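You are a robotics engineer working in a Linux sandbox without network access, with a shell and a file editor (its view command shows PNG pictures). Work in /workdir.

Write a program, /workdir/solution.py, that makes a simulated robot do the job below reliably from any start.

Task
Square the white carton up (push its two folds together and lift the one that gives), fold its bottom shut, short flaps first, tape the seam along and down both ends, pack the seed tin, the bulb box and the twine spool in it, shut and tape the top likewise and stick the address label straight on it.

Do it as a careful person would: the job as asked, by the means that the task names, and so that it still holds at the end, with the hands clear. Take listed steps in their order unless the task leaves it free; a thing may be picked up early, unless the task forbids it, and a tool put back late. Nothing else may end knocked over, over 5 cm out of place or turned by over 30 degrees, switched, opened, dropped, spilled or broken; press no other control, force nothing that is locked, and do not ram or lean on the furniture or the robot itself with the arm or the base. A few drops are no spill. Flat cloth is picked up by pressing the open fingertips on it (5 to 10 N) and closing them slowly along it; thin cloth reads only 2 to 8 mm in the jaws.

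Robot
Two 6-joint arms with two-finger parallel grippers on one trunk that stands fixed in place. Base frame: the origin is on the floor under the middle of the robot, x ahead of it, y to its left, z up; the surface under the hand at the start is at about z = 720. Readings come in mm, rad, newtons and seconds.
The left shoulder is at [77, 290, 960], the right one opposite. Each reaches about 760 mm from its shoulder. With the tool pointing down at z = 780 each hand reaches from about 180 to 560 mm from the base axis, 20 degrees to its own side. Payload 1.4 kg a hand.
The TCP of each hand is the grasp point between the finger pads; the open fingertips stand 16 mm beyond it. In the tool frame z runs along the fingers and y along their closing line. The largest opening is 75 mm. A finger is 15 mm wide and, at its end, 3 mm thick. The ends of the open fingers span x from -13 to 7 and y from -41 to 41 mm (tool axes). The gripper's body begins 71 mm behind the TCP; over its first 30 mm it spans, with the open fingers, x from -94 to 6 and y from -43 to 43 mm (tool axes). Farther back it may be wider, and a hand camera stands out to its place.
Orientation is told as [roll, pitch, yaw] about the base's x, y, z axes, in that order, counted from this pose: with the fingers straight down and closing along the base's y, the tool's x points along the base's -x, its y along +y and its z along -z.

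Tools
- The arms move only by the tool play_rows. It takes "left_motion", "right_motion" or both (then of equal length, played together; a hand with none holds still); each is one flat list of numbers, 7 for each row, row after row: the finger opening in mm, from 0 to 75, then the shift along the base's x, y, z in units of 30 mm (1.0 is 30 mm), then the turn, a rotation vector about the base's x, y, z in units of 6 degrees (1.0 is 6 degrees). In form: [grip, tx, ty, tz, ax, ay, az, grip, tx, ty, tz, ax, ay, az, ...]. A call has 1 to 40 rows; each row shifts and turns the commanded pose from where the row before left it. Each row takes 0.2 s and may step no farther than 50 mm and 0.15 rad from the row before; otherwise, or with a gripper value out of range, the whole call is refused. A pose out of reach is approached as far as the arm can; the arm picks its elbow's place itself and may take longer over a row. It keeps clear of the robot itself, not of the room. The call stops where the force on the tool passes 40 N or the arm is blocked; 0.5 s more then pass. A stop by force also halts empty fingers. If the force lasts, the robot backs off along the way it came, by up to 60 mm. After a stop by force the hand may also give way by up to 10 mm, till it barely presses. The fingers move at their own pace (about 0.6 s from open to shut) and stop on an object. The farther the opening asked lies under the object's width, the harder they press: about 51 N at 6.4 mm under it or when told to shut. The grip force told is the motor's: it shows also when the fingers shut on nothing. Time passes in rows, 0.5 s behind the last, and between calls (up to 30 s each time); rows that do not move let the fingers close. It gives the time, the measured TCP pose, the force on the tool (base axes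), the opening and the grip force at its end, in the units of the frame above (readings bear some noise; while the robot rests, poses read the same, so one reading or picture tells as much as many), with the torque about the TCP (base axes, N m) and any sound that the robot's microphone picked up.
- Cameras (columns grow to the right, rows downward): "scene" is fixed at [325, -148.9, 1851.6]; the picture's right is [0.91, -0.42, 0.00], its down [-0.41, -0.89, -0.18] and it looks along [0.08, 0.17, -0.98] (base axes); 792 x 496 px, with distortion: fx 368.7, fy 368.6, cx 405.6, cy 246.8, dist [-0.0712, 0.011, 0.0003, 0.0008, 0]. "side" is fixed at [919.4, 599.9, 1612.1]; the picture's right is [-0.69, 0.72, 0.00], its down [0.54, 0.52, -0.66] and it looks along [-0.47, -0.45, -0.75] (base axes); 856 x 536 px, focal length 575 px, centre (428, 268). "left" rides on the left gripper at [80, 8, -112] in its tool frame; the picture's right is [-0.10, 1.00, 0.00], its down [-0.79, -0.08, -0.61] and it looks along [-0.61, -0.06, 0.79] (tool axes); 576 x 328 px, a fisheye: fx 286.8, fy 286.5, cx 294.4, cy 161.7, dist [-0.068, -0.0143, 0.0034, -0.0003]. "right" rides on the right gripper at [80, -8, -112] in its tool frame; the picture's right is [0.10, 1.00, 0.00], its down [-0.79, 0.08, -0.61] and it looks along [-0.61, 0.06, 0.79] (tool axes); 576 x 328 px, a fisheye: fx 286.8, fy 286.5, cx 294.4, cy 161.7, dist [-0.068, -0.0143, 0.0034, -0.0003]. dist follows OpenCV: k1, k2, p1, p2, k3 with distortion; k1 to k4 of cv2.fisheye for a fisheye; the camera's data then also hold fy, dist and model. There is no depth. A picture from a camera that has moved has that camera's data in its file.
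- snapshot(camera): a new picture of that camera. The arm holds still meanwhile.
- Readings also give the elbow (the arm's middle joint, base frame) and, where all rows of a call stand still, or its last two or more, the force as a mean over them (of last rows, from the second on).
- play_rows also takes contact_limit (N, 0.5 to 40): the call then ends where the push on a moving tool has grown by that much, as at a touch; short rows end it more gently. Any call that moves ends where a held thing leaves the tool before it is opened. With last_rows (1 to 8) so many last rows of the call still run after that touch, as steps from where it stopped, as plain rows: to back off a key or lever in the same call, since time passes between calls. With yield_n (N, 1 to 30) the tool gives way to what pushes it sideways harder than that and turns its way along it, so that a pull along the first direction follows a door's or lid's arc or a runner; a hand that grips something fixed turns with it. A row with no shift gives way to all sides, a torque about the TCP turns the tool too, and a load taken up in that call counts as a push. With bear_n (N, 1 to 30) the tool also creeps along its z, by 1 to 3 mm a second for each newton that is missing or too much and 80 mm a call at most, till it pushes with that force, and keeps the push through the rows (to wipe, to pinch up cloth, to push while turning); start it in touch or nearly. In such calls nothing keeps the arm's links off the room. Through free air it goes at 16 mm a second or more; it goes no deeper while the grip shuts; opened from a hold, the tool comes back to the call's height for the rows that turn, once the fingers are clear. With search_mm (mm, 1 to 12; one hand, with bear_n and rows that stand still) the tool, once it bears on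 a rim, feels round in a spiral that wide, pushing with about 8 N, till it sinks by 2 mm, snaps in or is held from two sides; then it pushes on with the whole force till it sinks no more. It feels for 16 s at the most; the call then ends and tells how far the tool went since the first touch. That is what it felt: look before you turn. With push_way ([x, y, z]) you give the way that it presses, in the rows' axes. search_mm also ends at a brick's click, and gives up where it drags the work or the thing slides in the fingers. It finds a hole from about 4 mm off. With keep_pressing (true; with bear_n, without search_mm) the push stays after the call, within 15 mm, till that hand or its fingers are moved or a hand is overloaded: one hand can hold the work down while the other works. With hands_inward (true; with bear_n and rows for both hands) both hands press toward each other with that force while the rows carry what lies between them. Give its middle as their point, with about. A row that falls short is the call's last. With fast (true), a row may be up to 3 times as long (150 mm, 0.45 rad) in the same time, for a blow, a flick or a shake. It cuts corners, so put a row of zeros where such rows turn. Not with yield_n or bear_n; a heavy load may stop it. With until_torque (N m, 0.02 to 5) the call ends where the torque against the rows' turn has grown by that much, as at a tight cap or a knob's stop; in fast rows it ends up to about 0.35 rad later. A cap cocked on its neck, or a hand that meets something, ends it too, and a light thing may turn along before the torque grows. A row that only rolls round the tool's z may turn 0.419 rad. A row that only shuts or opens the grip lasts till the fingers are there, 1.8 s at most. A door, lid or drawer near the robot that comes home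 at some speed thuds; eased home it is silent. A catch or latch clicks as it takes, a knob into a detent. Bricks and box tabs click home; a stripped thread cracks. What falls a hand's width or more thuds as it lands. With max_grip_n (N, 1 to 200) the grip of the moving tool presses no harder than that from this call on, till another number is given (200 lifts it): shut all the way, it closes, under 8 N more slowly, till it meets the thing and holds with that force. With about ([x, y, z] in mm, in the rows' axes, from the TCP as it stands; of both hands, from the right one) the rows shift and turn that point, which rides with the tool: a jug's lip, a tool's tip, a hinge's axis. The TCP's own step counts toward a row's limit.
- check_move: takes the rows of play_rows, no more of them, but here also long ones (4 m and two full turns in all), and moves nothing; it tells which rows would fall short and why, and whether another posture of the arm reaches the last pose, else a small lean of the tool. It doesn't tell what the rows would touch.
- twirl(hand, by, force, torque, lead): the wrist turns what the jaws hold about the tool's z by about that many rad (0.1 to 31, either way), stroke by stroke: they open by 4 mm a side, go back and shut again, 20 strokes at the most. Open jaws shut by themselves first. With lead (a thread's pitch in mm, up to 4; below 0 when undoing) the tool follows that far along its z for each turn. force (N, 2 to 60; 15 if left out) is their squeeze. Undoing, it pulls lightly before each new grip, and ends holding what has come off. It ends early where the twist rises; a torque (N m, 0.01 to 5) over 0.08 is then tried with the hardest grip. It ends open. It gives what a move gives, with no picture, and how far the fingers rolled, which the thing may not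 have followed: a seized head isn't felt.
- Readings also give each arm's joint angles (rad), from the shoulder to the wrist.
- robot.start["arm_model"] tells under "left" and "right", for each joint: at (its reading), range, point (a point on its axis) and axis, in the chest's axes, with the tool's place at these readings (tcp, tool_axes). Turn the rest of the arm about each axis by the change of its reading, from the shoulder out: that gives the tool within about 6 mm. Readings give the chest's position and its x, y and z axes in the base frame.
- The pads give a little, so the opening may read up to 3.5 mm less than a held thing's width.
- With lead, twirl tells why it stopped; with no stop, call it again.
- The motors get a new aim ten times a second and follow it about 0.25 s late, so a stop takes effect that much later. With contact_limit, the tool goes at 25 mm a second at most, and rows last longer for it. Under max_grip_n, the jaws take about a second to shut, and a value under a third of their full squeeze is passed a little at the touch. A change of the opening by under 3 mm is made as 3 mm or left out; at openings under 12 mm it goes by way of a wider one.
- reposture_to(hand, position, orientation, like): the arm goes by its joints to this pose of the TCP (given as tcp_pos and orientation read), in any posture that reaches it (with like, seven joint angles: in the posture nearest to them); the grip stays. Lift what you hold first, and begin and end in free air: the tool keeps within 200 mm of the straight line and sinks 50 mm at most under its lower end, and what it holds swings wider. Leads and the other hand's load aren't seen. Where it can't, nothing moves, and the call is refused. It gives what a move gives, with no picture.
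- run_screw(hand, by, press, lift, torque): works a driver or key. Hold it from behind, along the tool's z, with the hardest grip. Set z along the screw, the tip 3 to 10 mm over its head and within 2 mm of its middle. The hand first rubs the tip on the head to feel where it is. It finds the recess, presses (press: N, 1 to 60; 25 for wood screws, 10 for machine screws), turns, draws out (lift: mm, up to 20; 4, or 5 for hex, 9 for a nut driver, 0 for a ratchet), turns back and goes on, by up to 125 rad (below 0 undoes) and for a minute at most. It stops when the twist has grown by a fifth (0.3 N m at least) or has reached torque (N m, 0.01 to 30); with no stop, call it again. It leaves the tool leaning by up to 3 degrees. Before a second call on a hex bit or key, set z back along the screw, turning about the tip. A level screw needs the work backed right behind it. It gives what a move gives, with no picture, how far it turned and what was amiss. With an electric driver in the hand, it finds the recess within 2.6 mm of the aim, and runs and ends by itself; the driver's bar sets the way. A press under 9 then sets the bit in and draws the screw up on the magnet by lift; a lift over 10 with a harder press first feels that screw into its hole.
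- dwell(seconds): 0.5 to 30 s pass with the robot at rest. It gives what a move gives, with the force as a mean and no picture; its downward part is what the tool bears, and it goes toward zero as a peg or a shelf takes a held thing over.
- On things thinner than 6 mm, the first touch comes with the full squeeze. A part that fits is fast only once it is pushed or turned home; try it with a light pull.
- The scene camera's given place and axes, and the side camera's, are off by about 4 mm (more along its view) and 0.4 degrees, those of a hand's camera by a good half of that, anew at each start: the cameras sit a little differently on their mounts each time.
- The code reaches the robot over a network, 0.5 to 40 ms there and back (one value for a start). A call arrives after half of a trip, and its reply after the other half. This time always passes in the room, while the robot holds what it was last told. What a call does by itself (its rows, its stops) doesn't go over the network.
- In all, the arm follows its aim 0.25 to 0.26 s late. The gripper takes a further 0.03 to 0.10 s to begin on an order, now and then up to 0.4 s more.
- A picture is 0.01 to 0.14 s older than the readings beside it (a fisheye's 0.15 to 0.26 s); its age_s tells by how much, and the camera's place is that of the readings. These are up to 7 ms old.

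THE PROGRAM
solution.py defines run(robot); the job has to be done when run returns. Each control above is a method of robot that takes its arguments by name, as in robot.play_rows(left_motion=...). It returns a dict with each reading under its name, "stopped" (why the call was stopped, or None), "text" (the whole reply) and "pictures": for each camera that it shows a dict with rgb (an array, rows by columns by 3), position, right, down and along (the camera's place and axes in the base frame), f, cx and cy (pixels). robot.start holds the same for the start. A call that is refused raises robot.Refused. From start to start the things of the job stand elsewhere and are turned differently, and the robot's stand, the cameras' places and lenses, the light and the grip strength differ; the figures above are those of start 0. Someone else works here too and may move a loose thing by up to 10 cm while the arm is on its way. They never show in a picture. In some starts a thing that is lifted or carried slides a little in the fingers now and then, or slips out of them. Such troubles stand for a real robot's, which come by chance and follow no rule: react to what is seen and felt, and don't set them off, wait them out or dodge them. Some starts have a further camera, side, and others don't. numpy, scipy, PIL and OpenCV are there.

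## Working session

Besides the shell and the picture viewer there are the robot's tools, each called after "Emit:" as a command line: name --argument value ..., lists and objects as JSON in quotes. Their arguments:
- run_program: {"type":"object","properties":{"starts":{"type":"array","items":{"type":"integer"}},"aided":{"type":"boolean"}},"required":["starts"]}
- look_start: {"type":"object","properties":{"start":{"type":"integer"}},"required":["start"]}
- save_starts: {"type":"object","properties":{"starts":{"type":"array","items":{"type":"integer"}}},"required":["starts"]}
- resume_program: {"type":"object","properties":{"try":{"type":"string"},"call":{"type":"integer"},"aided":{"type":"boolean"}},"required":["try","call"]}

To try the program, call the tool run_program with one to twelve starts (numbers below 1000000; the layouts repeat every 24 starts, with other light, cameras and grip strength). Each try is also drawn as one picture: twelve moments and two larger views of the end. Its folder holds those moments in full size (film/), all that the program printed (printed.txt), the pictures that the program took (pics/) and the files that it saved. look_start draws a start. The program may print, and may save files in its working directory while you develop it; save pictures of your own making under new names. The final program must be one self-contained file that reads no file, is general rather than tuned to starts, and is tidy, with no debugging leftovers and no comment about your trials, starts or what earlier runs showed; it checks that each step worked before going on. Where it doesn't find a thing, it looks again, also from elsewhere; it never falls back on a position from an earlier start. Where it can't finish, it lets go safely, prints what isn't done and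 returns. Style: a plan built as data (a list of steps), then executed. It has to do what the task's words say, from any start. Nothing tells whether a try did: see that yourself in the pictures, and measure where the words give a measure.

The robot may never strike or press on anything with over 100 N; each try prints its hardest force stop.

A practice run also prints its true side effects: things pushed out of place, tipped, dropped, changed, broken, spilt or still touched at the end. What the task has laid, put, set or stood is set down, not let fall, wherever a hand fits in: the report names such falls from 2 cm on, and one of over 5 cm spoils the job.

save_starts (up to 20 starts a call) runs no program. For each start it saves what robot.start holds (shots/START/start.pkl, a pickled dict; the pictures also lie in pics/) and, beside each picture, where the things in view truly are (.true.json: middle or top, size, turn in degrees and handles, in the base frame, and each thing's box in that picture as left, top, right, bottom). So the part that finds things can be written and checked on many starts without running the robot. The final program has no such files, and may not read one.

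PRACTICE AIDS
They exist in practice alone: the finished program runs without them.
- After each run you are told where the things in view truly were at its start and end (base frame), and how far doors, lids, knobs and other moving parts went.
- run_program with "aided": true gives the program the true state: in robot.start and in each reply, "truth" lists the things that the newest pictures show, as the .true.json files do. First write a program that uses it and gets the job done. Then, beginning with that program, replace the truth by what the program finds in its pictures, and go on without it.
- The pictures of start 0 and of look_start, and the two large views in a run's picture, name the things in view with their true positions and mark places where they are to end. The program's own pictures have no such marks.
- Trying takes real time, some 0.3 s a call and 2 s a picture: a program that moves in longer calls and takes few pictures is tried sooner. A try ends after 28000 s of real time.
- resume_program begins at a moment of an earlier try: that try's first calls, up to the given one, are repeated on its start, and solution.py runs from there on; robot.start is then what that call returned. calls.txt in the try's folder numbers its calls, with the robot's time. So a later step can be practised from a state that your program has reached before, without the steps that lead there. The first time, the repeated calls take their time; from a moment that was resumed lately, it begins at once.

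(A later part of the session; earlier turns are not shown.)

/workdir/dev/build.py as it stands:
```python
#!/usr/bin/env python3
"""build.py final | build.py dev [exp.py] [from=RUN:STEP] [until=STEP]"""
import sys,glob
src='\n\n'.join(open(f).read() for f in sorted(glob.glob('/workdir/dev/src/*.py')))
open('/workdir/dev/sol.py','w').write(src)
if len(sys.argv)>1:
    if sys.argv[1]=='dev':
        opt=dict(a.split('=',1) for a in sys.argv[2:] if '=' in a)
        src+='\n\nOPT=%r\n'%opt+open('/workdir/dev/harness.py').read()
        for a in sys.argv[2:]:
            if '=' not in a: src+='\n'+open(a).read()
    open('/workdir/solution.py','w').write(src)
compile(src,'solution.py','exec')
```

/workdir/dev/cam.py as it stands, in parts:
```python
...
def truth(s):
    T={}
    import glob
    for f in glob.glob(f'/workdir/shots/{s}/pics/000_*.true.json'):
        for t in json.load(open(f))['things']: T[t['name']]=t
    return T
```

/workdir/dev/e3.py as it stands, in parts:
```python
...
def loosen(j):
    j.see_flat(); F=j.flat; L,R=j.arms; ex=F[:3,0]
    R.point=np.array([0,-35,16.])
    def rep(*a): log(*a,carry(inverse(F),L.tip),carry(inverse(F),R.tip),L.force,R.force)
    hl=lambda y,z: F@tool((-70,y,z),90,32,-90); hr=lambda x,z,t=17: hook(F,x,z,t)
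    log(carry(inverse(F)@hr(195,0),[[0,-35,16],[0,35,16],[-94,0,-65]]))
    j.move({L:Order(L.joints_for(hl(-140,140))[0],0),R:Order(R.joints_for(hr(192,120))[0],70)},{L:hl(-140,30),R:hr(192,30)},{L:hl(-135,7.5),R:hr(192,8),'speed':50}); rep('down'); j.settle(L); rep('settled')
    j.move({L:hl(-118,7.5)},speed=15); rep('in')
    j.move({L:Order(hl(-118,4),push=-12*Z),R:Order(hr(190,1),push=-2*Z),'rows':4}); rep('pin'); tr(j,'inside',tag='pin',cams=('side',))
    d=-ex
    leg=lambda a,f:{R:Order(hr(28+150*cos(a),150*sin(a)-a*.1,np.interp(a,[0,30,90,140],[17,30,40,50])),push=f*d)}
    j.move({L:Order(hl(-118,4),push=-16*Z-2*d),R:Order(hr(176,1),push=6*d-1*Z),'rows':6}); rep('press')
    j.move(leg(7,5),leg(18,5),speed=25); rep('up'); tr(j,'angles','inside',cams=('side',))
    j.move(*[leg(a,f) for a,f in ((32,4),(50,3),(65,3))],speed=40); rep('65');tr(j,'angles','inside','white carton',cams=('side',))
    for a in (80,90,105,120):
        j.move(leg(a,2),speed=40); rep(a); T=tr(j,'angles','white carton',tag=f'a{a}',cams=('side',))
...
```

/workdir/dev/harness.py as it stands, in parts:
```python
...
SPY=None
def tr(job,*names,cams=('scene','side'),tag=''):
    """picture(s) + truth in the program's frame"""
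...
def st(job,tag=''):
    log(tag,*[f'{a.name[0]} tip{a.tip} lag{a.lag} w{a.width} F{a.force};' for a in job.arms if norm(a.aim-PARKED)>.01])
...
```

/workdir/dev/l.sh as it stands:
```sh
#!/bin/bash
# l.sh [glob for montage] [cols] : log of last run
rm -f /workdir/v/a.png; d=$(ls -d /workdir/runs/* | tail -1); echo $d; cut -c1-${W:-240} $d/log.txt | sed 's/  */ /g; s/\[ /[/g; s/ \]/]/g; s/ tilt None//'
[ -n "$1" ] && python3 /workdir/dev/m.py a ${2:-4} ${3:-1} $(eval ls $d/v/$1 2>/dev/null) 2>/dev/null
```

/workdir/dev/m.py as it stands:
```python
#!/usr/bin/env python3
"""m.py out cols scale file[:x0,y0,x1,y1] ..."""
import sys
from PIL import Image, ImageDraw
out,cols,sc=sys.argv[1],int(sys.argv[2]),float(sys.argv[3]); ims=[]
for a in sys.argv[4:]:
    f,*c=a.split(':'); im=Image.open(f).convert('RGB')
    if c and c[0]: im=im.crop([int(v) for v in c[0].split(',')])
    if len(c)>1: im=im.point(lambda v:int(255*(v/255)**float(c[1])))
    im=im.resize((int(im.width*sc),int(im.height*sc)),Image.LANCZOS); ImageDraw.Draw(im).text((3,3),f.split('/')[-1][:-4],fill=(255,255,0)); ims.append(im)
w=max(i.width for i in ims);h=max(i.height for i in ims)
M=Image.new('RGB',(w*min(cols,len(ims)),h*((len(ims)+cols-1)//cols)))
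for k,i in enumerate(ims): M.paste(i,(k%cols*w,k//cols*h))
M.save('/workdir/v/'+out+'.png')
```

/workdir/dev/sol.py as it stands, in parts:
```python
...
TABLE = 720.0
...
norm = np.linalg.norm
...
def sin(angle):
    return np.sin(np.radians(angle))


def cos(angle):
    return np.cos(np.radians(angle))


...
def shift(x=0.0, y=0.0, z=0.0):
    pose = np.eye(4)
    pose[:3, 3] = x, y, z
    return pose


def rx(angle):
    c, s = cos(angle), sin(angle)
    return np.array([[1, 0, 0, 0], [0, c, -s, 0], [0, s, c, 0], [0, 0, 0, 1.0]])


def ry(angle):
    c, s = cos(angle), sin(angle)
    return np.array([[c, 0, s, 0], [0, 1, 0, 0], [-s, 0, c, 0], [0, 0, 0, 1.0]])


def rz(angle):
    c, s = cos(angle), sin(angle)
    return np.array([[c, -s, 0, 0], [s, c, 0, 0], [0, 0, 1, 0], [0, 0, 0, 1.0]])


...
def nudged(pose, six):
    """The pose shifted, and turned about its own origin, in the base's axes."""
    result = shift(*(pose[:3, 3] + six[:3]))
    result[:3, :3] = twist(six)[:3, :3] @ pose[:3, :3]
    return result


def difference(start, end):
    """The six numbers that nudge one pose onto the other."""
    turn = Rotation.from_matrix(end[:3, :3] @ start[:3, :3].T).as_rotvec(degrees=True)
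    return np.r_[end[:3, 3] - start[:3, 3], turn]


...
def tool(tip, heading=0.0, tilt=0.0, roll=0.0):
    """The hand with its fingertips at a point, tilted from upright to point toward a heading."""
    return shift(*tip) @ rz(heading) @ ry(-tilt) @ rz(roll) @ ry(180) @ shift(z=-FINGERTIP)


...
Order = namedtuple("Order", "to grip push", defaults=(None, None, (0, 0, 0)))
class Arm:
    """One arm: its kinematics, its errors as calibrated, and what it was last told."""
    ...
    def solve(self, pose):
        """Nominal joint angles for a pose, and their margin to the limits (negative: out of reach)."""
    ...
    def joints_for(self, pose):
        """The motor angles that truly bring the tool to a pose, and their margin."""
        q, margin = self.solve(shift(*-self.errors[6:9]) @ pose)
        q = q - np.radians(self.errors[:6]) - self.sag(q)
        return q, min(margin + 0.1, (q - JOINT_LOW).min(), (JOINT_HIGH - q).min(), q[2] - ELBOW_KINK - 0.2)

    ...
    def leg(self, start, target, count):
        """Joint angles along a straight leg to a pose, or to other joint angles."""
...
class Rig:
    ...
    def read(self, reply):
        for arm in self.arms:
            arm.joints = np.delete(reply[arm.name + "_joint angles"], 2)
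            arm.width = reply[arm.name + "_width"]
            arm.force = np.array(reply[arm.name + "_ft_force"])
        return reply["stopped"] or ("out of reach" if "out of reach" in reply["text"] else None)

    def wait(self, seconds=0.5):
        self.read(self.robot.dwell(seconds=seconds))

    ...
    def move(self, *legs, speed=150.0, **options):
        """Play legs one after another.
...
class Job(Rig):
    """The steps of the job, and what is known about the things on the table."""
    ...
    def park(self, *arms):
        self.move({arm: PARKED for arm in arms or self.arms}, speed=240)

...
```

View /workdir/v/a.png

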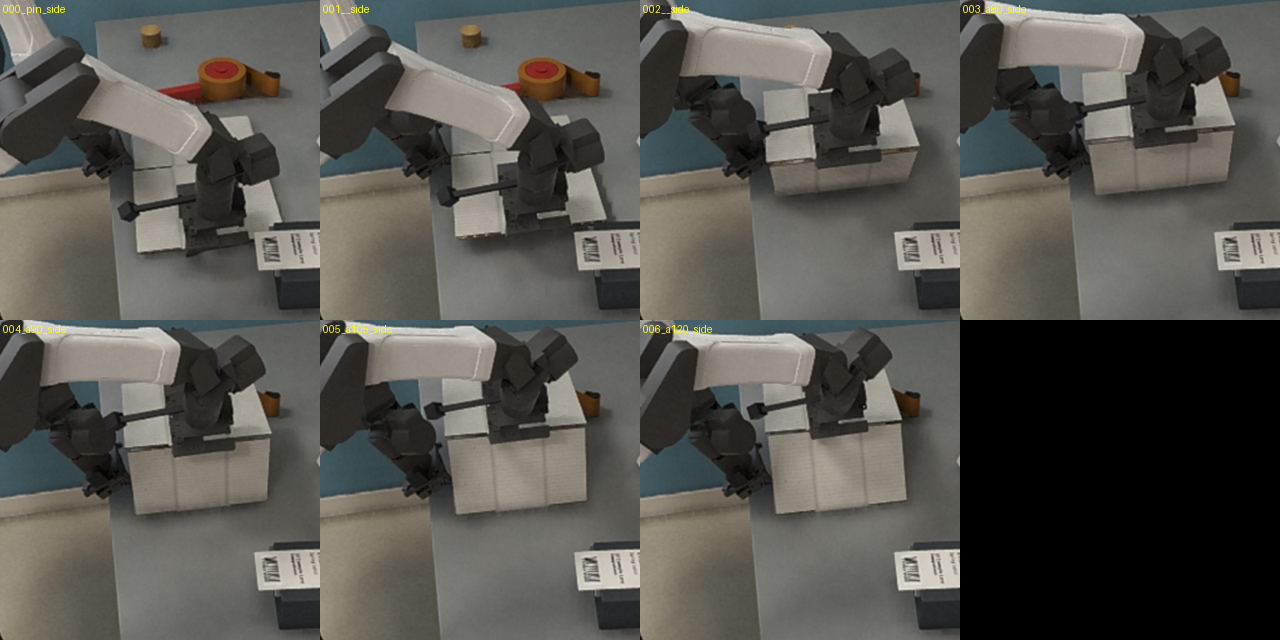

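```bash
cd /workdir
python3 - <<'EOF'
s=open('/workdir/dev/e3.py').read()
a=s.index("    j.move(*[leg(a,f) for a,f in ((32"); b=s.index('STEPS')
s=s[:a]+'''    j.move(*[leg(a,f) for a,f in ((32,4),(50,3))],speed=40); now=50
    for a,back in ((70,15),(90,30),(105,40),(120,55),(133,65)):
        j.move(*[leg(b,2) for b in np.linspace(now,a,5)[1:]],speed=70); T=tr(j,'angles',tag=f'a{a}',cams=('side',))
        j.move(*[leg(b,0) for b in np.linspace(a,back,5)[1:]],speed=70); now=back; rep('back'); tr(j,'angles',tag=f'back{back}',cams=('side',))
    j.move({R:shift(z=80)@R.goal}); tr(j,'angles',cams=('side',)); j.wait(20);tr(j,'angles',cams=('side',))
    j.move({L:hl(-135,15)},{L:hl(-160,100)},speed=60); j.park(); j.wait(20); tr(j,'angles','white carton',tag='free')
'''+s[b:]
open('/workdir/dev/e3.py','w').write(s)
EOF
python3 dev/build.py dev dev/e3.py from=025_start9:4
```

```text
(no output)
```

Emit:
resume_program --try "025_start9" --call 60 --aided true

```text
start 9: the program ran to its end; ended at 204 s after 46 calls; force stops 0; side effects: none; picture: runs/032_start9/film.png
truly, at the start (base frame, mm): white carton middle [463.0, 48.0, 722.0], turned -80.0 degrees; seed tin middle [467.0, -377.0, 734.0], turned -94.0 degrees; white carton inside top [419.0, 40.0, 798.0], turned -80.0 degrees; bulb box middle [556.0, -482.0, 740.0], turned -179.0 degrees; twine spool middle [499.0, 547.0, 740.0], turned 79.0 degrees; address label middle [635.0, -251.0, 795.0], turned -99.0 degrees; red tape gun middle [598.0, 292.0, 749.0], turned 7.0 degrees
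truly, at the end (base frame, mm): white carton middle [535.0, 92.0, 722.0], turned -92.0 degrees; seed tin middle [467.0, -377.0, 734.0], turned -94.0 degrees; bulb box middle [556.0, -482.0, 740.0], turned -179.0 degrees; twine spool middle [499.0, 547.0, 740.0], turned 79.0 degrees; address label middle [635.0, -251.0, 795.0], turned -99.0 degrees
truly, parts that move: white carton front bottom flap turns from 90 (shut) to 0 (open) degrees: 0 at the start, -0.5 to 0 on the way, -0 at the end; white carton left bottom flap turns from 90 (shut) to 0 (open) degrees: 0 at the start, 0 to 2.1 on the way, 1.3 at the end; white carton right wall turns from 90 (shut) to 0 (open) degrees: 2 at the start, 2 to 135 on the way, 78.4 at the end; white carton right bottom flap turns from 90 (shut) to 0 (open) degrees: -0 at the start, -0 to -0 on the way, 0 at the end; white carton back wall turns from 90 (shut) to 0 (open) degrees: 178 at the start, 45 to 178 on the way, 101.6 at the end; white carton back bottom flap turns from 90 (shut) to 0 (open) degrees: 0 at the start, 0 to 0 on the way, 0 at the end; white carton right top flap turns from 90 (shut) to 0 (open) degrees: -0 at the start, -0 to -0 on the way, -0 at the end; white carton left wall turns from 90 (shut) to 0 (open) degrees: 2 at the start, 2 to 135 on the way, 78.4 at the end
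```

```bash
cd /workdir && dev/l.sh '*free*' 4 1 | tail -22
```

```text
[74 110s] press [-69.2 -123.5 2.] [174.8 -39.4 0.9] [-5.3 2.7 21.3] [-8.3 -8. 0.4]
[75 113s] up [-69.2 -123.5 2.] [169.4 -39.8 36.2] [-5.1 3.7 20.8] [8. -2.5 -2.8]
[76 113s] #1 bw=165.1 lw=14.9 | inside [483.9 95.2 799.] yaw -92.0 
[79 118s] #2 a70 bw=111.6 lw=68.4 rw=68.4
[80 121s] back [-69.4 -123.7 2.] [173.6 -38.3 39.1] [-5. 2.1 21.] [0.9 0. 1.7]
[81 121s] #3 back15 bw=157.3 lw=22.7
[83 126s] #4 a90 bw=89.3 lw=90.7 rw=90.7
[84 129s] back [-69.4 -123.7 2.] [156.5 -38.4 74.7] [-5.3 3. 20.6] [0.4 0.3 2.]
[85 129s] #5 back30 bw=146.5 lw=33.5
[87 134s] #6 a105 bw=71.9 lw=108.1 rw=108.1
[88 137s] back [-68.8 -123.1 2.3] [142.4 -40.3 89.7] [-4.6 3.6 22.1] [1.2 0.2 2.3]
[89 137s] #7 back40 bw=133.3 lw=46.7 rw=46.7
[91 141s] #8 a120 bw=57.1 lw=122.9 rw=122.9
[92 145s] back [-68.8 -123. 2.4] [115.3 -42.2 113.6] [-5.8 3.9 21.3] [5.9 1.5 -1.]
[93 145s] #9 back55 bw=118.6 lw=61.4 rw=61.4
[95 149s] #10 a133 bw=45 lb=2.1 lw=135 rw=135
[96 153s] back [-69.4 -123.7 1.5] [92.1 -45.3 122.3] [-5.9 2.2 22.2] [8.6 2.9 -1.3]
[97 153s] #11 back65 bw=101.5 lb=1.3 lw=78.5 rw=78.5
[99 154s] #12 bw=101.5 lb=1.3 lw=78.5 rw=78.5
[101 175s] #13 bw=101.5 lb=1.3 lw=78.5 rw=78.5
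[106 204s] #14 free | white carton [528.9 93.2 722.] yaw -92.0 tilt 0 [720.0, 724.0]
[106 204s] == end 5
```

View /workdir/v/a.png

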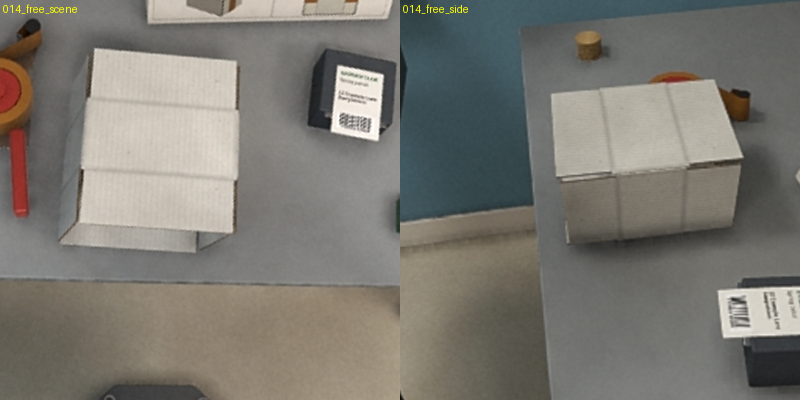

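```bash
cd /workdir
python3 - <<'EOF'
s=open('/workdir/dev/e3.py').read()
s=s.replace("((70,15),(90,30),(105,40),(120,55),(133,65))","((139,75),)").replace("j.wait(20);","")
s=s[:s.index('STEPS')]+'''
def flap(j):
    t=SPY.truth['white carton']; L,R=j.arms; R.point=16*Z
    B=SPY.W@shift(*t['centre'][:2],TABLE)@rz(t['yaw']); w=SPY.truth['white carton left wall']['now']
    at=lambda a,r=55:B@shift(150*cos(w)+50,-50.5,150*sin(w)+1.5)@shift(0,-r*cos(a)-6*sin(a),-r*sin(a)+2*cos(a))@tool((0,0,0),90,max(20,a-90+50))
    j.move({R:Order(R.joints_for(shift(z=60)@at(0))[0],0)},{R:at(-10)}); now=-10
    for a in (30,60,90,105):
        j.move(*[{R:at(b)} for b in np.linspace(now,a,6)[1:]],speed=50); st(j); tr(j,'angles','white carton',tag=f'f{a}',cams=('side',))
        j.move(*[{R:at(b)} for b in np.linspace(a,-10,6)[1:]],speed=50); tr(j,'angles',tag=f'off',cams=('side',))
STEPS=[('begin',Job.begin),('cal',Job.calibrate_arms),('gauge',gauge),('drag',None),('loosen',loosen),('flap',flap)]
'''
open('/workdir/dev/e3.py','w').write(s)
EOF
python3 dev/build.py dev dev/e3.py from=025_start9:4
```

```text
(no output)
```

Emit:
resume_program --try "025_start9" --call 60 --aided true

```text
start 9: the program ran to its end; ended at 168 s after 43 calls; force stops 0; side effects: none; picture: runs/033_start9/film.png
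truly, at the start (base frame, mm): white carton middle [463.0, 48.0, 722.0], turned -80.0 degrees; seed tin middle [467.0, -377.0, 734.0], turned -94.0 degrees; white carton inside top [419.0, 40.0, 798.0], turned -80.0 degrees; bulb box middle [556.0, -482.0, 740.0], turned -179.0 degrees; twine spool middle [499.0, 547.0, 740.0], turned 79.0 degrees; address label middle [635.0, -251.0, 795.0], turned -99.0 degrees; red tape gun middle [598.0, 292.0, 749.0], turned 7.0 degrees
truly, at the end (base frame, mm): white carton middle [633.0, 148.0, 722.0], turned -97.0 degrees; seed tin middle [467.0, -377.0, 734.0], turned -94.0 degrees; white carton inside top [589.0, 154.0, 798.0], turned -97.0 degrees; bulb box middle [556.0, -482.0, 740.0], turned -179.0 degrees; twine spool middle [499.0, 547.0, 740.0], turned 79.0 degrees; address label middle [635.0, -251.0, 795.0], turned -99.0 degrees; white carton back bottom flap middle [532.0, 61.0, 834.0], turned to 5.6 degrees (shut 90.0, open 0.0); white carton right bottom flap middle [529.0, 3.0, 778.0], turned to -1.6 degrees (shut 90.0, open 0.0); white carton back wall middle [620.0, 50.0, 838.0], turned to 131.5 degrees (shut 90.0, open 0.0); white carton right wall middle [613.0, -7.0, 779.0], turned to 48.5 degrees (shut 90.0, open 0.0); white carton front bottom flap middle [545.0, 159.0, 722.0], turned to 0.2 degrees (shut 90.0, open 0.0); white carton left bottom flap middle [556.0, 214.0, 780.0], turned to 1.5 degrees (shut 90.0, open 0.0); white carton back top flap middle [708.0, 38.0, 838.0], turned to 0.0 degrees (shut 90.0, open 0.0); white carton right top flap middle [697.0, -17.0, 778.0], turned to -0.0 degrees (shut 90.0, open 0.0); white carton left wall middle [640.0, 205.0, 781.0], turned to 48.5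 degrees (shut 90.0, open 0.0); white carton left top flap middle [724.0, 194.0, 781.0], turned to 0.0 degrees (shut 90.0, open 0.0)
truly, parts that move: white carton front bottom flap turns from 90 (shut) to 0 (open) degrees: 0 at the start, 0 to 1.4 on the way, 0.2 at the end; white carton left bottom flap turns from 90 (shut) to 0 (open) degrees: 0 at the start, 0 to 2.1 on the way, 1.5 at the end; white carton right wall turns from 90 (shut) to 0 (open) degrees: 2 at the start, 2 to 135 on the way, 48.5 at the end; white carton right bottom flap turns from 90 (shut) to 0 (open) degrees: -0 at the start, -4.4 to -0 on the way, -1.6 at the end; white carton back wall turns from 90 (shut) to 0 (open) degrees: 178 at the start, 45 to 178 on the way, 131.5 at the end; white carton back bottom flap turns from 90 (shut) to 0 (open) degrees: 0 at the start, 0 to 13.9 on the way, 5.6 at the end; white carton right top flap turns from 90 (shut) to 0 (open) degrees: -0 at the start, -0 to -0 on the way, -0 at the end; white carton left wall turns from 90 (shut) to 0 (open) degrees: 2 at the start, 2 to 135 on the way, 48.5 at the end
```

```bash
cd /workdir && dev/l.sh '*_f[0-9]*' 4 .8 | tail -20
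```

```text
[77 118s] #2 a139 bw=45 lb=1.8 lw=135 rw=135
[78 121s] back [-66.9 -121.6 2.4] [67.1 -43.2 130.8] [-4.6 3.2 20.] [8.3 2.9 0.]
[79 121s] #3 back75 bw=100.6 lb=1.3 lw=79.4 rw=79.4
[81 123s] #4 bw=101 lb=1.3 lw=79 rw=79
[82 123s] #5 bw=101 lb=1.3 lw=79 rw=79
[86 131s] #6 free | white carton [526.9 94.2 722.] yaw -92.0 tilt 0 [720.0, 724.0]
[86 131s] == step 5 flap
[88 139s] r tip[417.9 19.4 856.7] lag[4.9 -0.4 -13.8] w0.0 F[-2.1 -0.3 6.9];
[89 139s] #7 f30 bb=13.9 bw=102.1 lb=1.3 lw=77.9 rw=77.9 | white carton [526.9 94.2 722.] yaw -92.0 tilt 0 [720.0, 724.0]
[91 141s] #8 off bb=1.4 bw=102.9 fb=0.9 lb=1.3 lw=77.1 rw=77.1
[92 144s] r tip[443.6 20.5 839.7] lag[-2.8 -2.1 -17.7] w0.0 F[-7. -4.8 2.5];
[93 144s] #9 f60 bb=9.7 bw=124.6 fb=1.4 lb=1.6 lw=55.4 rb=-3.1 rw=55.4 | white carton [563. 138.1 723.] yaw -95.0 tilt 1 [720.0, 726.0]
[95 147s] #10 off bb=5.7 bw=133.4 fb=0.7 lb=1.8 lw=46.6 rb=-1.8 rw=46.6
[96 152s] r tip[468.2 15.4 811.7] lag[-0.7 2. 1.9] w0.0 F[4.3 4.5 -1.9];
[97 152s] #11 f90 bb=5.4 bw=146.4 lb=1.5 lw=33.6 rb=-2.7 rw=33.6 | white carton [584. 153.1 722.] yaw -97.0 tilt 0 [720.0, 724.0]
[99 156s] #12 off bb=5.1 bw=135.2 lb=2.1 lw=44.8 rb=-1.6 rw=44.8
[100 162s] r tip[482.1 18.1 817.2] lag[-0.1 -1.1 -2.2] w0.0 F[-0.2 0.6 2.1];
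[101 162s] #13 f105 bb=5.6 bw=138.6 lb=1.5 lw=41.4 rb=-2.2 rw=41.4 | white carton [627. 149.1 722.] yaw -97.0 tilt 0 [720.0, 723.0]
[103 168s] #14 off bb=5.6 bw=131.5 lb=1.5 lw=48.5 rb=-1.6 rw=48.5
[103 168s] == end 6
```

View /workdir/v/a.png

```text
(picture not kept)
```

```bash
cd /workdir && cat > dev/t1.py <<'EOF'
import sys; sys.path.insert(0,'/workdir/dev')
from sol import *
np.set_printoptions(precision=0,suppress=True,linewidth=200)
L,R=Arm('left',1),Arm('right',-1)
for y in (0,90):
 for beta in (35,50):
  for roll in (0,180):
    for x,z,p in ((530,815,20),(530,815,35),(480,880,70),(450,860,110),(450,860,125)):
        out=[]
        for a in (L,R):
            P=shift(x,y+a.side*106,z)@ry(p-90)@tool((0,0,0),-a.side*90,90-beta,roll)
            q,m=a.solve(P); out+=[np.degrees(q),round(np.degrees(m))]
        print(y,beta,roll,p,*out)
EOF
python3 dev/t1.py
```

```text
0 35 0 20 [ 12.  50. 132. -76.  46. -84.] 12 [ 12.  50. 132. -76.  46. -84.] 12
0 35 0 35 [ 11.  41. 129. -51.  45. -81.] 37 [ 11.  41. 129. -51.  45. -81.] 37
0 35 0 70 [ 11.  23. 112.  13.  40. -74.] 38 [ 11.  23. 112.  13.  40. -74.] 38
0 35 0 110 [  9.  47.  75.  66.  33. -74.] 22 [  9.  47.  75.  66.  33. -74.] 22
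0 35 0 125 [  8.  63.  49.  92.  31. -76.] -4 [  8.  63.  49.  92.  31. -76.] -4
0 35 180 20 [  3.  59. 114. -64.  38.  92.] 24 [  3.  59. 114. -64.  38.  92.] 24
0 35 180 35 [  3.  54. 112. -42.  37.  93.] 25 [  3.  54. 112. -42.  37.  93.] 25
0 35 180 70 [  3.  36. 108.  13.  36.  94.] 23 [  3.  36. 108.  13.  36.  94.] 23
0 35 180 110 [ 3. 50. 86. 60. 34. 95.] 23 [ 3. 50. 86. 60. 34. 95.] 23
0 35 180 125 [ 3. 59. 73. 80. 34. 94.] 8 [ 3. 59. 73. 80. 34. 94.] 8
0 50 0 20 [ 19.  47. 136. -76.  69. -83.] 12 [ 19.  47. 136. -76.  69. -83.] 12
0 50 0 35 [ 18.  36. 132. -49.  66. -79.] 39 [ 18.  36. 132. -49.  66. -79.] 39
0 50 0 70 [ 17.  20. 108.  20.  57. -71.] 47 [ 17.  20. 108.  20.  57. -71.] 47
0 50 0 110 [ 14.  50.  63.  75.  47. -72.] 13 [ 14.  50.  63.  75.  47. -72.] 13
0 50 0 125 [ 13.  76.  19. 109.  44. -75.] -21 [ 13.  76.  19. 109.  44. -75.] -21
0 50 180 20 [  7.  53. 125. -70.  56.  93.] 18 [  7.  53. 125. -70.  56.  93.] 18
0 50 180 35 [  6.  45. 122. -46.  55.  95.] 23 [  6.  45. 122. -46.  55.  95.] 23
0 50 180 70 [  6.  28. 110.  17.  52.  98.] 20 [  6.  28. 110.  17.  52.  98.] 20
0 50 180 110 [ 6. 48. 78. 68. 48. 97.] 20 [ 6. 48. 78. 68. 48. 97.] 20
0 50 180 125 [ 5. 62. 59. 91. 47. 96.] -3 [ 5. 62. 59. 91. 47. 96.] -3
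90 35 0 20 [ -3.  48. 134. -70.  32. -92.] 18 [ 25.  52. 125. -74.  59. -80.] 14
90 35 0 35 [ -3.  38. 129. -39.  32. -93.] 25 [ 24.  44. 122. -53.  56. -74.] 35
90 35 0 70 [ -3.  24. 107.  33.  34. -95.] 23 [ 23.  27. 108.   2.  48. -60.] 46
90 35 0 110 [ -3.  51.  68.  84.  36. -94.] 4 [ 20.  47.  74.  49.  33. -54.] 31
90 35 0 125 [ -2.  68.  41. 109.  36. -93.] -21 [ 19.  63.  49.  75.  28. -56.] 13
90 35 180 20 [-10.  57. 112. -53.  26.  82.] 24 [ 15.  61. 110. -66.  49.  97.] 21
90 35 180 35 [-10.  53. 108. -26.  28.  78.] 26 [ 15.  56. 109. -48.  48. 101.] 17
90 35 180 70 [-10.  40.  99.  36.  33.  72.] 31 [ 15.  37. 109.  -3.  42. 112.] 6
90 35 180 110 [-10.  55.  77.  79.  39.  76.] 9 [ 15.  48.  90.  40.  33. 116.] 1
90 35 180 125 [-9. 64. 64. 96. 41. 78.] -8 [ 14.  56.  76.  62.  29. 115.] 3
90 50 0 20 [  4.  45. 140. -77.  54. -88.] 11 [ 33.  49. 126. -70.  81. -79.] 18
90 50 0 35 [  4.  33. 136. -45.  53. -87.] 31 [ 31.  41. 122. -46.  77. -72.] 42
90 50 0 70 [  3.  19. 109.  29.  51. -86.] 32 [ 29.  27. 100.  16.  64. -60.] 58
90 50 0 110 [  3.  50.  63.  85.  49. -87.] 3 [ 24.  55.  53.  70.  46. -58.] 18
90 50 0 125 [  2.  76.  19. 118.  49. -87.] -30 [ 22.  75.  19.  99.  40. -61.] -20
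90 50 180 20 [ -7.  52. 125. -65.  43.  86.] 23 [ 20.  55. 120. -68.  69.  97.] 20
90 50 180 35 [ -7.  45. 121. -37.  44.  84.] 34 [ 19.  48. 117. -47.  67. 102.] 16
90 50 180 70 [ -7.  30. 105.  30.  48.  81.] 37 [ 19.  31. 107.  10.  59. 111.] 7
90 50 180 110 [-6. 52. 74. 79. 52. 83.] 9 [ 17.  49.  76.  59.  46. 113.] 5
90 50 180 125 [ -6.  65.  54. 100.  54.  84.] -12 [ 16.  63.  55.  83.  42. 110.] 5
```

```bash
cd /workdir && python3 - <<'EOF'
s=open('/workdir/dev/e3.py').read()
s='''
def grab(C,a,gap,p,yc=0,zc=0,f=0,beta=35):
    # C: frame of the carton's middle, x toward the right wall, y away from the robot, z up
    P=C@shift(-a.side*(105+gap),yc,zc)@rx(90-p)@tool((0,0,0),90-a.side*90,90-beta)
    return Order(P,60,f*a.side*C[:3,0])
def tip(j):
    T=tr(j,'white carton',cams=('side',)); t=T['white carton']; L,R=j.arms; R.point=16*Z
    C=SPY.W@shift(*t['centre'][:2],TABLE+76)@rz(t['yaw'])
    both=lambda C,gap,f=0,dx=0:{a:grab(C@shift(dx),a,gap,20,-10,25,f) for a in j.arms}
    j.move({a:Order(a.joints_for(shift(z=160)@o.to)[0],60) for a,o in both(C,50,dx=20).items()})
    j.move(both(C,40,dx=20),{**both(C,3,dx=20),'speed':40},{**both(C,0,5,dx=20),'rows':4}); st(j,'held'); tr(j,'angles','white carton',tag='held',cams=('side',))
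    G=shift(450,0,TABLE+126)@rz(-90)@rx(-90)
    j.move(both(shift(z=50)@C,0,5),speed=60); st(j,'up'); tr(j,'angles','white carton',tag='up',cams=('side',))
    for k in (1,2,3):
        j.move(*[both(nudged(shift(z=50)@C,difference(shift(z=50)@C,shift(z=25)@G)*u/9),0,5) for u in range(3*k-2,3*k+1)],speed=60); st(j); tr(j,'angles','white carton',tag='turn',cams=('side',))
    j.move(both(G,0,5),{**both(G,0,0),'rows':3},both(G,40),speed=30); tr(j,'angles','white carton',tag='set',cams=('side',))
    j.move(both(shift(z=100)@G,80)); j.park(); tr(j,'angles','white carton','inside',tag='free')
STEPS=[None]*0+[('x',None)]*5+[('tip',tip)]
'''
open('/workdir/dev/e4.py','w').write(s)
EOF
python3 dev/build.py dev dev/e4.py from=033_start9:5
```

```text
(no output)
```

Emit:
resume_program --try "033_start9" --call 86 --aided true

```text
start 9: the program ran to its end; ended at 132 s after 1 calls; force stops 0; side effects: none; picture: runs/034_start9/film.png
truly, at the start (base frame, mm): white carton middle [463.0, 48.0, 722.0], turned -80.0 degrees; seed tin middle [467.0, -377.0, 734.0], turned -94.0 degrees; white carton inside top [419.0, 40.0, 798.0], turned -80.0 degrees; bulb box middle [556.0, -482.0, 740.0], turned -179.0 degrees; twine spool middle [499.0, 547.0, 740.0], turned 79.0 degrees; address label middle [635.0, -251.0, 795.0], turned -99.0 degrees; red tape gun middle [598.0, 292.0, 749.0], turned 7.0 degrees
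truly, at the end (base frame, mm): white carton middle [533.0, 93.0, 722.0], turned -92.0 degrees; seed tin middle [467.0, -377.0, 734.0], turned -94.0 degrees; bulb box middle [556.0, -482.0, 740.0], turned -179.0 degrees; twine spool middle [499.0, 547.0, 740.0], turned 79.0 degrees; address label middle [635.0, -251.0, 795.0], turned -99.0 degrees
truly, parts that move: white carton front bottom flap turns from 90 (shut) to 0 (open) degrees: 0 at the start, 0 to 0 on the way, -0 at the end; white carton left bottom flap turns from 90 (shut) to 0 (open) degrees: 0 at the start, 0 to 1.8 on the way, 1.3 at the end; white carton right wall turns from 90 (shut) to 0 (open) degrees: 2 at the start, 2 to 135 on the way, 78.7 at the end; white carton right bottom flap turns from 90 (shut) to 0 (open) degrees: -0 at the start, -0 to -0 on the way, 0 at the end; white carton back wall turns from 90 (shut) to 0 (open) degrees: 178 at the start, 45 to 178 on the way, 101.3 at the end; white carton back bottom flap turns from 90 (shut) to 0 (open) degrees: 0 at the start, 0 to 0 on the way, 0 at the end; white carton right top flap turns from 90 (shut) to 0 (open) degrees: -0 at the start, -0 to -0 on the way, -0 at the end; white carton left wall turns from 90 (shut) to 0 (open) degrees: 2 at the start, 2 to 135 on the way, 78.7 at the end
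EXC
```

```bash
cd /workdir && dev/l.sh '*' 5 .8 | tail -20
```

```text
/workdir/runs/034_start9
[86 131s] == step 5 tip
[87 131s] #0 
[87 131s] EXC ['File "solution.py", line 653, in run', "log('== step',i,step[0]); step[1](job,*step[2:])", 'File "solution.py", line 664, in tip', "T=tr(j,'white carton',cams=('side',)); t=T['white carton']; L,R=j.arms; R.point=16*Z", "KeyE
```

View /workdir/v/a.png

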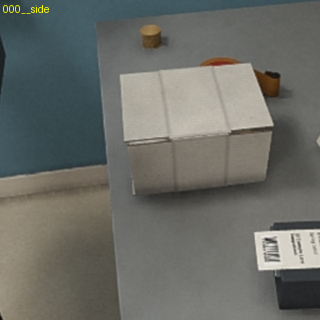

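```bash
cd /workdir && sed -i "s/T=tr(j,'white carton',cams=('side',))/T=tr(j,'white carton')/" dev/e4.py && python3 dev/build.py dev dev/e4.py from=033_start9:5
```

```text
(no output)
```

Emit:
resume_program --try "033_start9" --call 86 --aided true

```text
start 9: the program ran to its end; ended at 158 s after 15 calls; force stops 0; side effects: gc carton back is still touched; picture: runs/035_start9/film.png
truly, at the start (base frame, mm): white carton middle [463.0, 48.0, 722.0], turned -80.0 degrees; seed tin middle [467.0, -377.0, 734.0], turned -94.0 degrees; white carton inside top [419.0, 40.0, 798.0], turned -80.0 degrees; bulb box middle [556.0, -482.0, 740.0], turned -179.0 degrees; twine spool middle [499.0, 547.0, 740.0], turned 79.0 degrees; address label middle [635.0, -251.0, 795.0], turned -99.0 degrees; red tape gun middle [598.0, 292.0, 749.0], turned 7.0 degrees
truly, at the end (base frame, mm): white carton middle [513.0, -6.0, 722.0], turned -93.0 degrees; seed tin middle [467.0, -377.0, 734.0], turned -94.0 degrees; bulb box middle [556.0, -482.0, 740.0], turned -179.0 degrees; twine spool middle [499.0, 547.0, 740.0], turned 79.0 degrees; address label middle [635.0, -251.0, 795.0], turned -99.0 degrees; white carton back wall middle [509.0, -96.0, 846.0], turned to 126.8 degrees (shut 90.0, open 0.0); white carton right wall middle [506.0, -157.0, 783.0], turned to 53.2 degrees (shut 90.0, open 0.0); white carton back bottom flap middle [420.0, -91.0, 846.0], turned to 0.1 degrees (shut 90.0, open 0.0); white carton right bottom flap middle [421.0, -153.0, 782.0], turned to -0.0 degrees (shut 90.0, open 0.0); white carton back top flap middle [598.0, -100.0, 846.0], turned to 0.1 degrees (shut 90.0, open 0.0); white carton left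 wall middle [517.0, 55.0, 785.0], turned to 53.2 degrees (shut 90.0, open 0.0); white carton left bottom flap middle [432.0, 59.0, 784.0], turned to 1.5 degrees (shut 90.0, open 0.0); white carton right top flap middle [591.0, -162.0, 782.0], turned to 0.0 degrees (shut 90.0, open 0.0); white carton left top flap middle [601.0, 51.0, 785.0], turned to -0.0 degrees (shut 90.0, open 0.0); white carton front bottom flap middle [425.0, -2.0, 722.0], turned to 0.3 degrees (shut 90.0, open 0.0); red tape gun middle [598.0, 292.0, 749.0], turned 7.0 degrees
truly, parts that move: white carton back wall turns from 90 (shut) to 0 (open) degrees: 101.3 at the start, 53.7 to 126.8 on the way, 126.8 at the end; white carton left wall turns from 90 (shut) to 0 (open) degrees: 78.7 at the start, 53.2 to 126.3 on the way, 53.2 at the end; white carton right wall turns from 90 (shut) to 0 (open) degrees: 78.7 at the start, 53.2 to 126.3 on the way, 53.2 at the end; white carton back bottom flap turns from 90 (shut) to 0 (open) degrees: 0 at the start, 0 to 0.1 on the way, 0.1 at the end; white carton left bottom flap turns from 90 (shut) to 0 (open) degrees: 1.3 at the start, 1.3 to 1.5 on the way, 1.5 at the end; white carton right bottom flap turns from 90 (shut) to 0 (open) degrees: 0 at the start, 0 to 0 on the way, -0 at the end; white carton left top flap turns from 90 (shut) to 0 (open) degrees: 0 at the start, 0 to 0 on the way, -0 at the end; white carton back top flap turns from 90 (shut) to 0 (open) degrees: 0 at the start, 0 to 0.1 on the way, 0.1 at the end
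EXC
```

```bash
cd /workdir && dev/l.sh '00[1-9]*' 4 .8 | tail -20
```

```text
/workdir/runs/035_start9
[86 131s] == step 5 tip
[88 131s] #0 | white carton [526.9 94.2 722.] yaw -92.0 tilt 0 [720.0, 724.0]
[90 144s] held l tip[522.4 186. 822.1] lag[-2.5 -6.5 -1.1] w60.2 F[0.8 8.2 1.6]; r tip[518.2 -35.2 824.9] lag[-5.8 4.8 -4.] w60.2 F[-3.3 -8.8 4.6];
[91 144s] #1 held bw=90.7 lb=1.3 lw=89.3 rw=89.3 | white carton [531.9 74.2 722.] yaw -92.0 tilt 0 [720.0, 723.0]
[92 146s] up l tip[521.7 202.2 866.2] lag[-1. -2.7 4.7] w60.4 F[2.1 4.3 -3.3]; r tip[515. -16.8 864.2] lag[-1.9 6.4 6.7] w60.1 F[-0.5 -7.1 -3.9];
[93 146s] #2 up bw=87.8 lb=1.3 lw=92.3 rw=92.3 | white carton [525.9 91.2 761.] yaw -92.0 tilt 3 [755.0, 768.0]
[94 148s] l tip[502. 155.1 885.3] lag[5.7 12.8 -5.] w60.4 F[-0.5 2.1 -3.]; r tip[496.2 -25.4 889.] lag[6.2 -16.7 -7.5] w60.2 F[-0.1 -0.4 -4.];
[95 148s] #3 turn bw=53.7 lb=1.5 lw=126.3 rw=126.3 | white carton [509.9 58.2 780.] yaw -94.0 tilt 34 [720.0, 840.0]
[96 151s] l tip[489.9 120.2 890.8] lag[3.6 16.2 -7.7] w60.4 F[-6.9 -0.5 -0.6]; r tip[484. -51.9 895.9] lag[6.9 -21.8 -11.5] w60.2 F[-7. 0.7 -0.3];
[97 151s] #4 turn bw=100.6 ft=1 lb=1.5 lw=79.4 rw=79.4 | white carton [506.8 -4.8 722.] yaw -93.0 tilt 0 [720.0, 723.0]
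[98 154s] l tip[474.7 86.7 889.1] lag[0.4 18.3 -8.1] w60.4 F[-9.5 -0.3 -0.6]; r tip[474.8 -84.1 891.6] lag[0.1 -20.9 -10.6] w60.2 F[-8.8 0.7 -1.6];
[99 154s] #5 turn bw=100.9 ft=1 lb=1.5 lw=79.1 rw=79.1 | white carton [506.8 -4.8 722.] yaw -93.0 tilt 0 [720.0, 723.0]
[101 158s] #6 set bw=126.8 lb=1.5 lw=53.2 rw=53.2 | white carton [506.8 -4.8 722.] yaw -93.0 tilt 0 [720.0, 723.0]
[101 158s] EXC ['File "solution.py", line 300, in follow', 'path = np.array([self.aim] + self.leg(self.aim, self.aim if order.to is None else order.to, count))', 'File "solution.py", line 288, in leg', 'raise Failed(f"the {self.name} hand c
```

View /workdir/v/a.png

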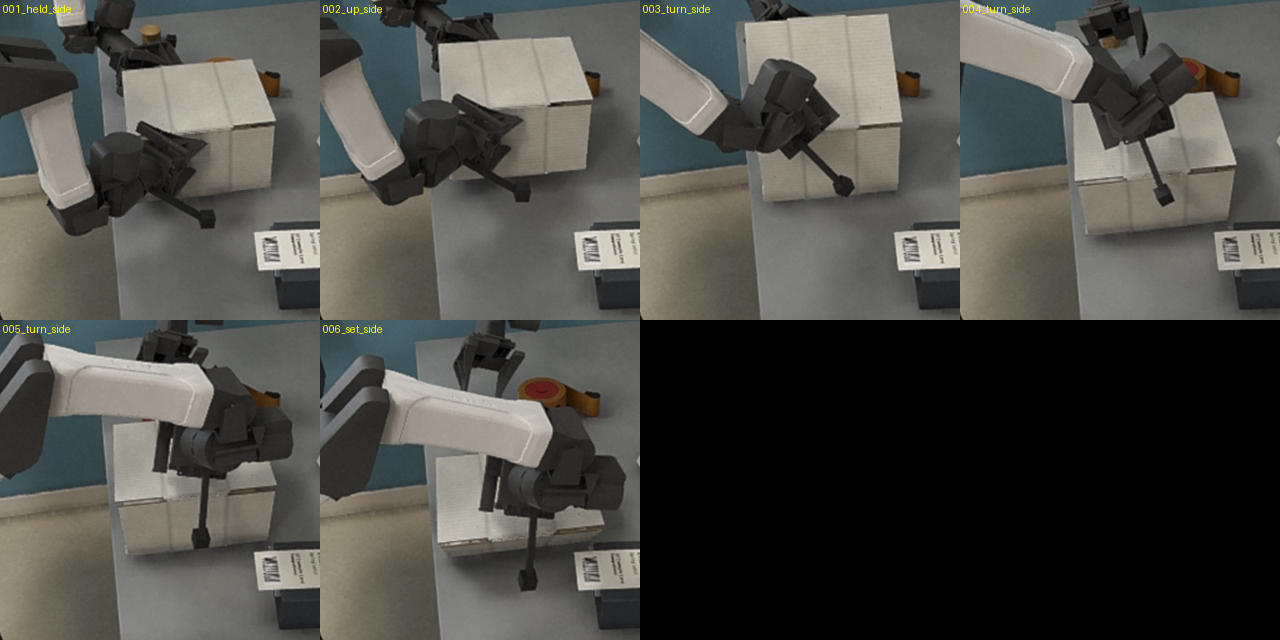

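```bash
cd /workdir && sed -i "s/shift(z=50)@C/shift(z=90)@C/g; s/shift(z=25)@G/shift(z=40)@G/; s/,0,5/,0,7/g; s/j.move(both(shift(z=100)@G,80))/j.move(both(shift(-20,0,40)@G,80))/; s/return Order(P,60/return Order(P,72/" dev/e4.py && python3 dev/build.py dev dev/e4.py from=033_start9:5
```

```text
(no output)
```

Emit:
resume_program --try "033_start9" --call 86 --aided true

```text
start 9: the program ran to its end; ended at 165 s after 19 calls; force stops 0; side effects: none; picture: runs/036_start9/film.png
truly, at the start (base frame, mm): white carton middle [463.0, 48.0, 722.0], turned -80.0 degrees; seed tin middle [467.0, -377.0, 734.0], turned -94.0 degrees; white carton inside top [419.0, 40.0, 798.0], turned -80.0 degrees; bulb box middle [556.0, -482.0, 740.0], turned -179.0 degrees; twine spool middle [499.0, 547.0, 740.0], turned 79.0 degrees; address label middle [635.0, -251.0, 795.0], turned -99.0 degrees; red tape gun middle [598.0, 292.0, 749.0], turned 7.0 degrees
truly, at the end (base frame, mm): white carton middle [502.0, 60.0, 722.0], turned -87.0 degrees; seed tin middle [467.0, -377.0, 734.0], turned -94.0 degrees; white carton inside top [458.0, 57.0, 798.0], turned -87.0 degrees; bulb box middle [556.0, -482.0, 740.0], turned -179.0 degrees; twine spool middle [499.0, 547.0, 740.0], turned 79.0 degrees; address label middle [635.0, -251.0, 795.0], turned -99.0 degrees
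truly, parts that move: white carton left wall turns from 90 (shut) to 0 (open) degrees: 78.7 at the start, 52.4 to 93.1 on the way, 52.4 at the end; white carton back wall turns from 90 (shut) to 0 (open) degrees: 101.3 at the start, 86.9 to 127.6 on the way, 127.6 at the end; white carton right wall turns from 90 (shut) to 0 (open) degrees: 78.7 at the start, 52.4 to 93.1 on the way, 52.4 at the end; white carton left bottom flap turns from 90 (shut) to 0 (open) degrees: 1.3 at the start, 1.3 to 1.3 on the way, 1.3 at the end; white carton back bottom flap turns from 90 (shut) to 0 (open) degrees: 0 at the start, 0 to 0.1 on the way, 0.1 at the end; white carton right bottom flap turns from 90 (shut) to 0 (open) degrees: 0 at the start, 0 to 0 on the way, -0 at the end; white carton left top flap turns from 90 (shut) to 0 (open) degrees: 0 at the start, 0 to 0 on the way, -0 at the end; white carton back top flap turns from 90 (shut) to 0 (open) degrees: 0 at the start, 0 to 0.3 on the way, 0.3 at the end
```

```bash
cd /workdir && dev/l.sh '00[1-9]*' 4 .7 | tail -20
```

```text
/workdir/runs/036_start9
[86 131s] == step 5 tip
[88 131s] #0 | white carton [526.9 94.2 722.] yaw -92.0 tilt 0 [720.0, 724.0]
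[90 144s] held l tip[522.2 185.5 823.1] lag[-2.2 -6. -2.1] w72.2 F[0.2 9.9 2.1]; r tip[516.3 -34.1 826.3] lag[-3.9 3.7 -5.3] w72.2 F[-3.7 -10.5 4.7];
[91 144s] #1 held bw=90.5 lb=1.3 lw=89.6 rw=89.5 | white carton [529.9 74.2 722.] yaw -92.0 tilt 0 [720.0, 723.0]
[92 146s] up l tip[521. 201. 907.5] lag[-0.4 -1.5 3.5] w72.4 F[-1.2 5.4 -2.7]; r tip[514.3 -16.7 902.1] lag[-1.2 6.3 8.9] w72.1 F[-0.3 -8.8 -4.1];
[93 146s] #2 up bw=86.9 lb=1.3 lw=93.1 rw=93.1 | white carton [524.9 91.2 801.] yaw -92.0 tilt 3 [792.0, 809.0]
[94 149s] TEXT ['heard: thud']
[94 149s] l tip[494.4 140.5 920.7] lag[13.3 27.4 -8.8] w72.4 F[-5.3 -0.1 0.3]; r tip[489.1 -10.4 929.] lag[13.4 -31.7 -15.8] w72.2 F[0.1 1.4 -3.9];
[95 149s] #3 turn bw=100.9 lb=1.3 lw=79.1 rw=79.1 | white carton [495.9 53.2 722.] yaw -87.0 tilt 0 [720.0, 724.0]
[96 152s] l tip[485.9 108.4 920.9] lag[7.6 28. -14.4] w72.4 F[-6.6 -0.6 -1.]; r tip[483.5 -43.9 924.4] lag[7.5 -29.7 -16.7] w72.2 F[-7. 0.8 -0.6];
[97 152s] #4 turn bw=100.9 ft=0.9 lb=1.3 lw=79.1 rw=79.1 | white carton [495.9 53.2 722.] yaw -87.0 tilt 0 [720.0, 724.0]
[98 154s] l tip[472.3 78.9 907.7] lag[2.7 26.1 -11.7] w72.4 F[-9.9 -0.2 -1.1]; r tip[472.9 -76.3 910.5] lag[2. -28.8 -14.5] w72.2 F[-9. 0.7 -2.];
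[99 154s] #5 turn bw=100.9 lb=1.3 lw=79.1 rw=79.1 | white carton [495.9 53.2 722.] yaw -87.0 tilt 0 [720.0, 724.0]
[101 158s] #6 set bw=127.6 lb=1.3 lw=52.4 rw=52.4 | white carton [495.9 61.2 722.] yaw -87.0 tilt 0 [720.0, 723.0]
[105 165s] #7 free | white carton [495.9 61.2 722.] yaw -87.0 tilt 0 [720.0, 723.0] | inside [451.9 58.3 798.] yaw -87.0 
[105 165s] == end 6
```

View /workdir/v/a.png

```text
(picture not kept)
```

```bash
cd /workdir && python3 - <<'EOF'
s=open('/workdir/dev/e4.py').read()
a=s.index("    for k in (1,2,3)"); b=s.index("    j.move(both(G,0,7)")
s=s[:a]+'''    for u in (0,.5,1,1.5,2,2.5,3,4,5,6,7,8,9):
        j.move(both(nudged(shift(z=90)@C,difference(shift(z=90)@C,shift(z=40)@G)*u/9),0,7),speed=40); st(j,u); tr(j,'angles','white carton',tag='turn',cams=('side',))
        if norm(L.tip-R.tip)<180: return
'''+s[b:]
open('/workdir/dev/e4.py','w').write(s)
EOF
python3 dev/build.py dev dev/e4.py from=033_start9:5
```

```text
(no output)
```

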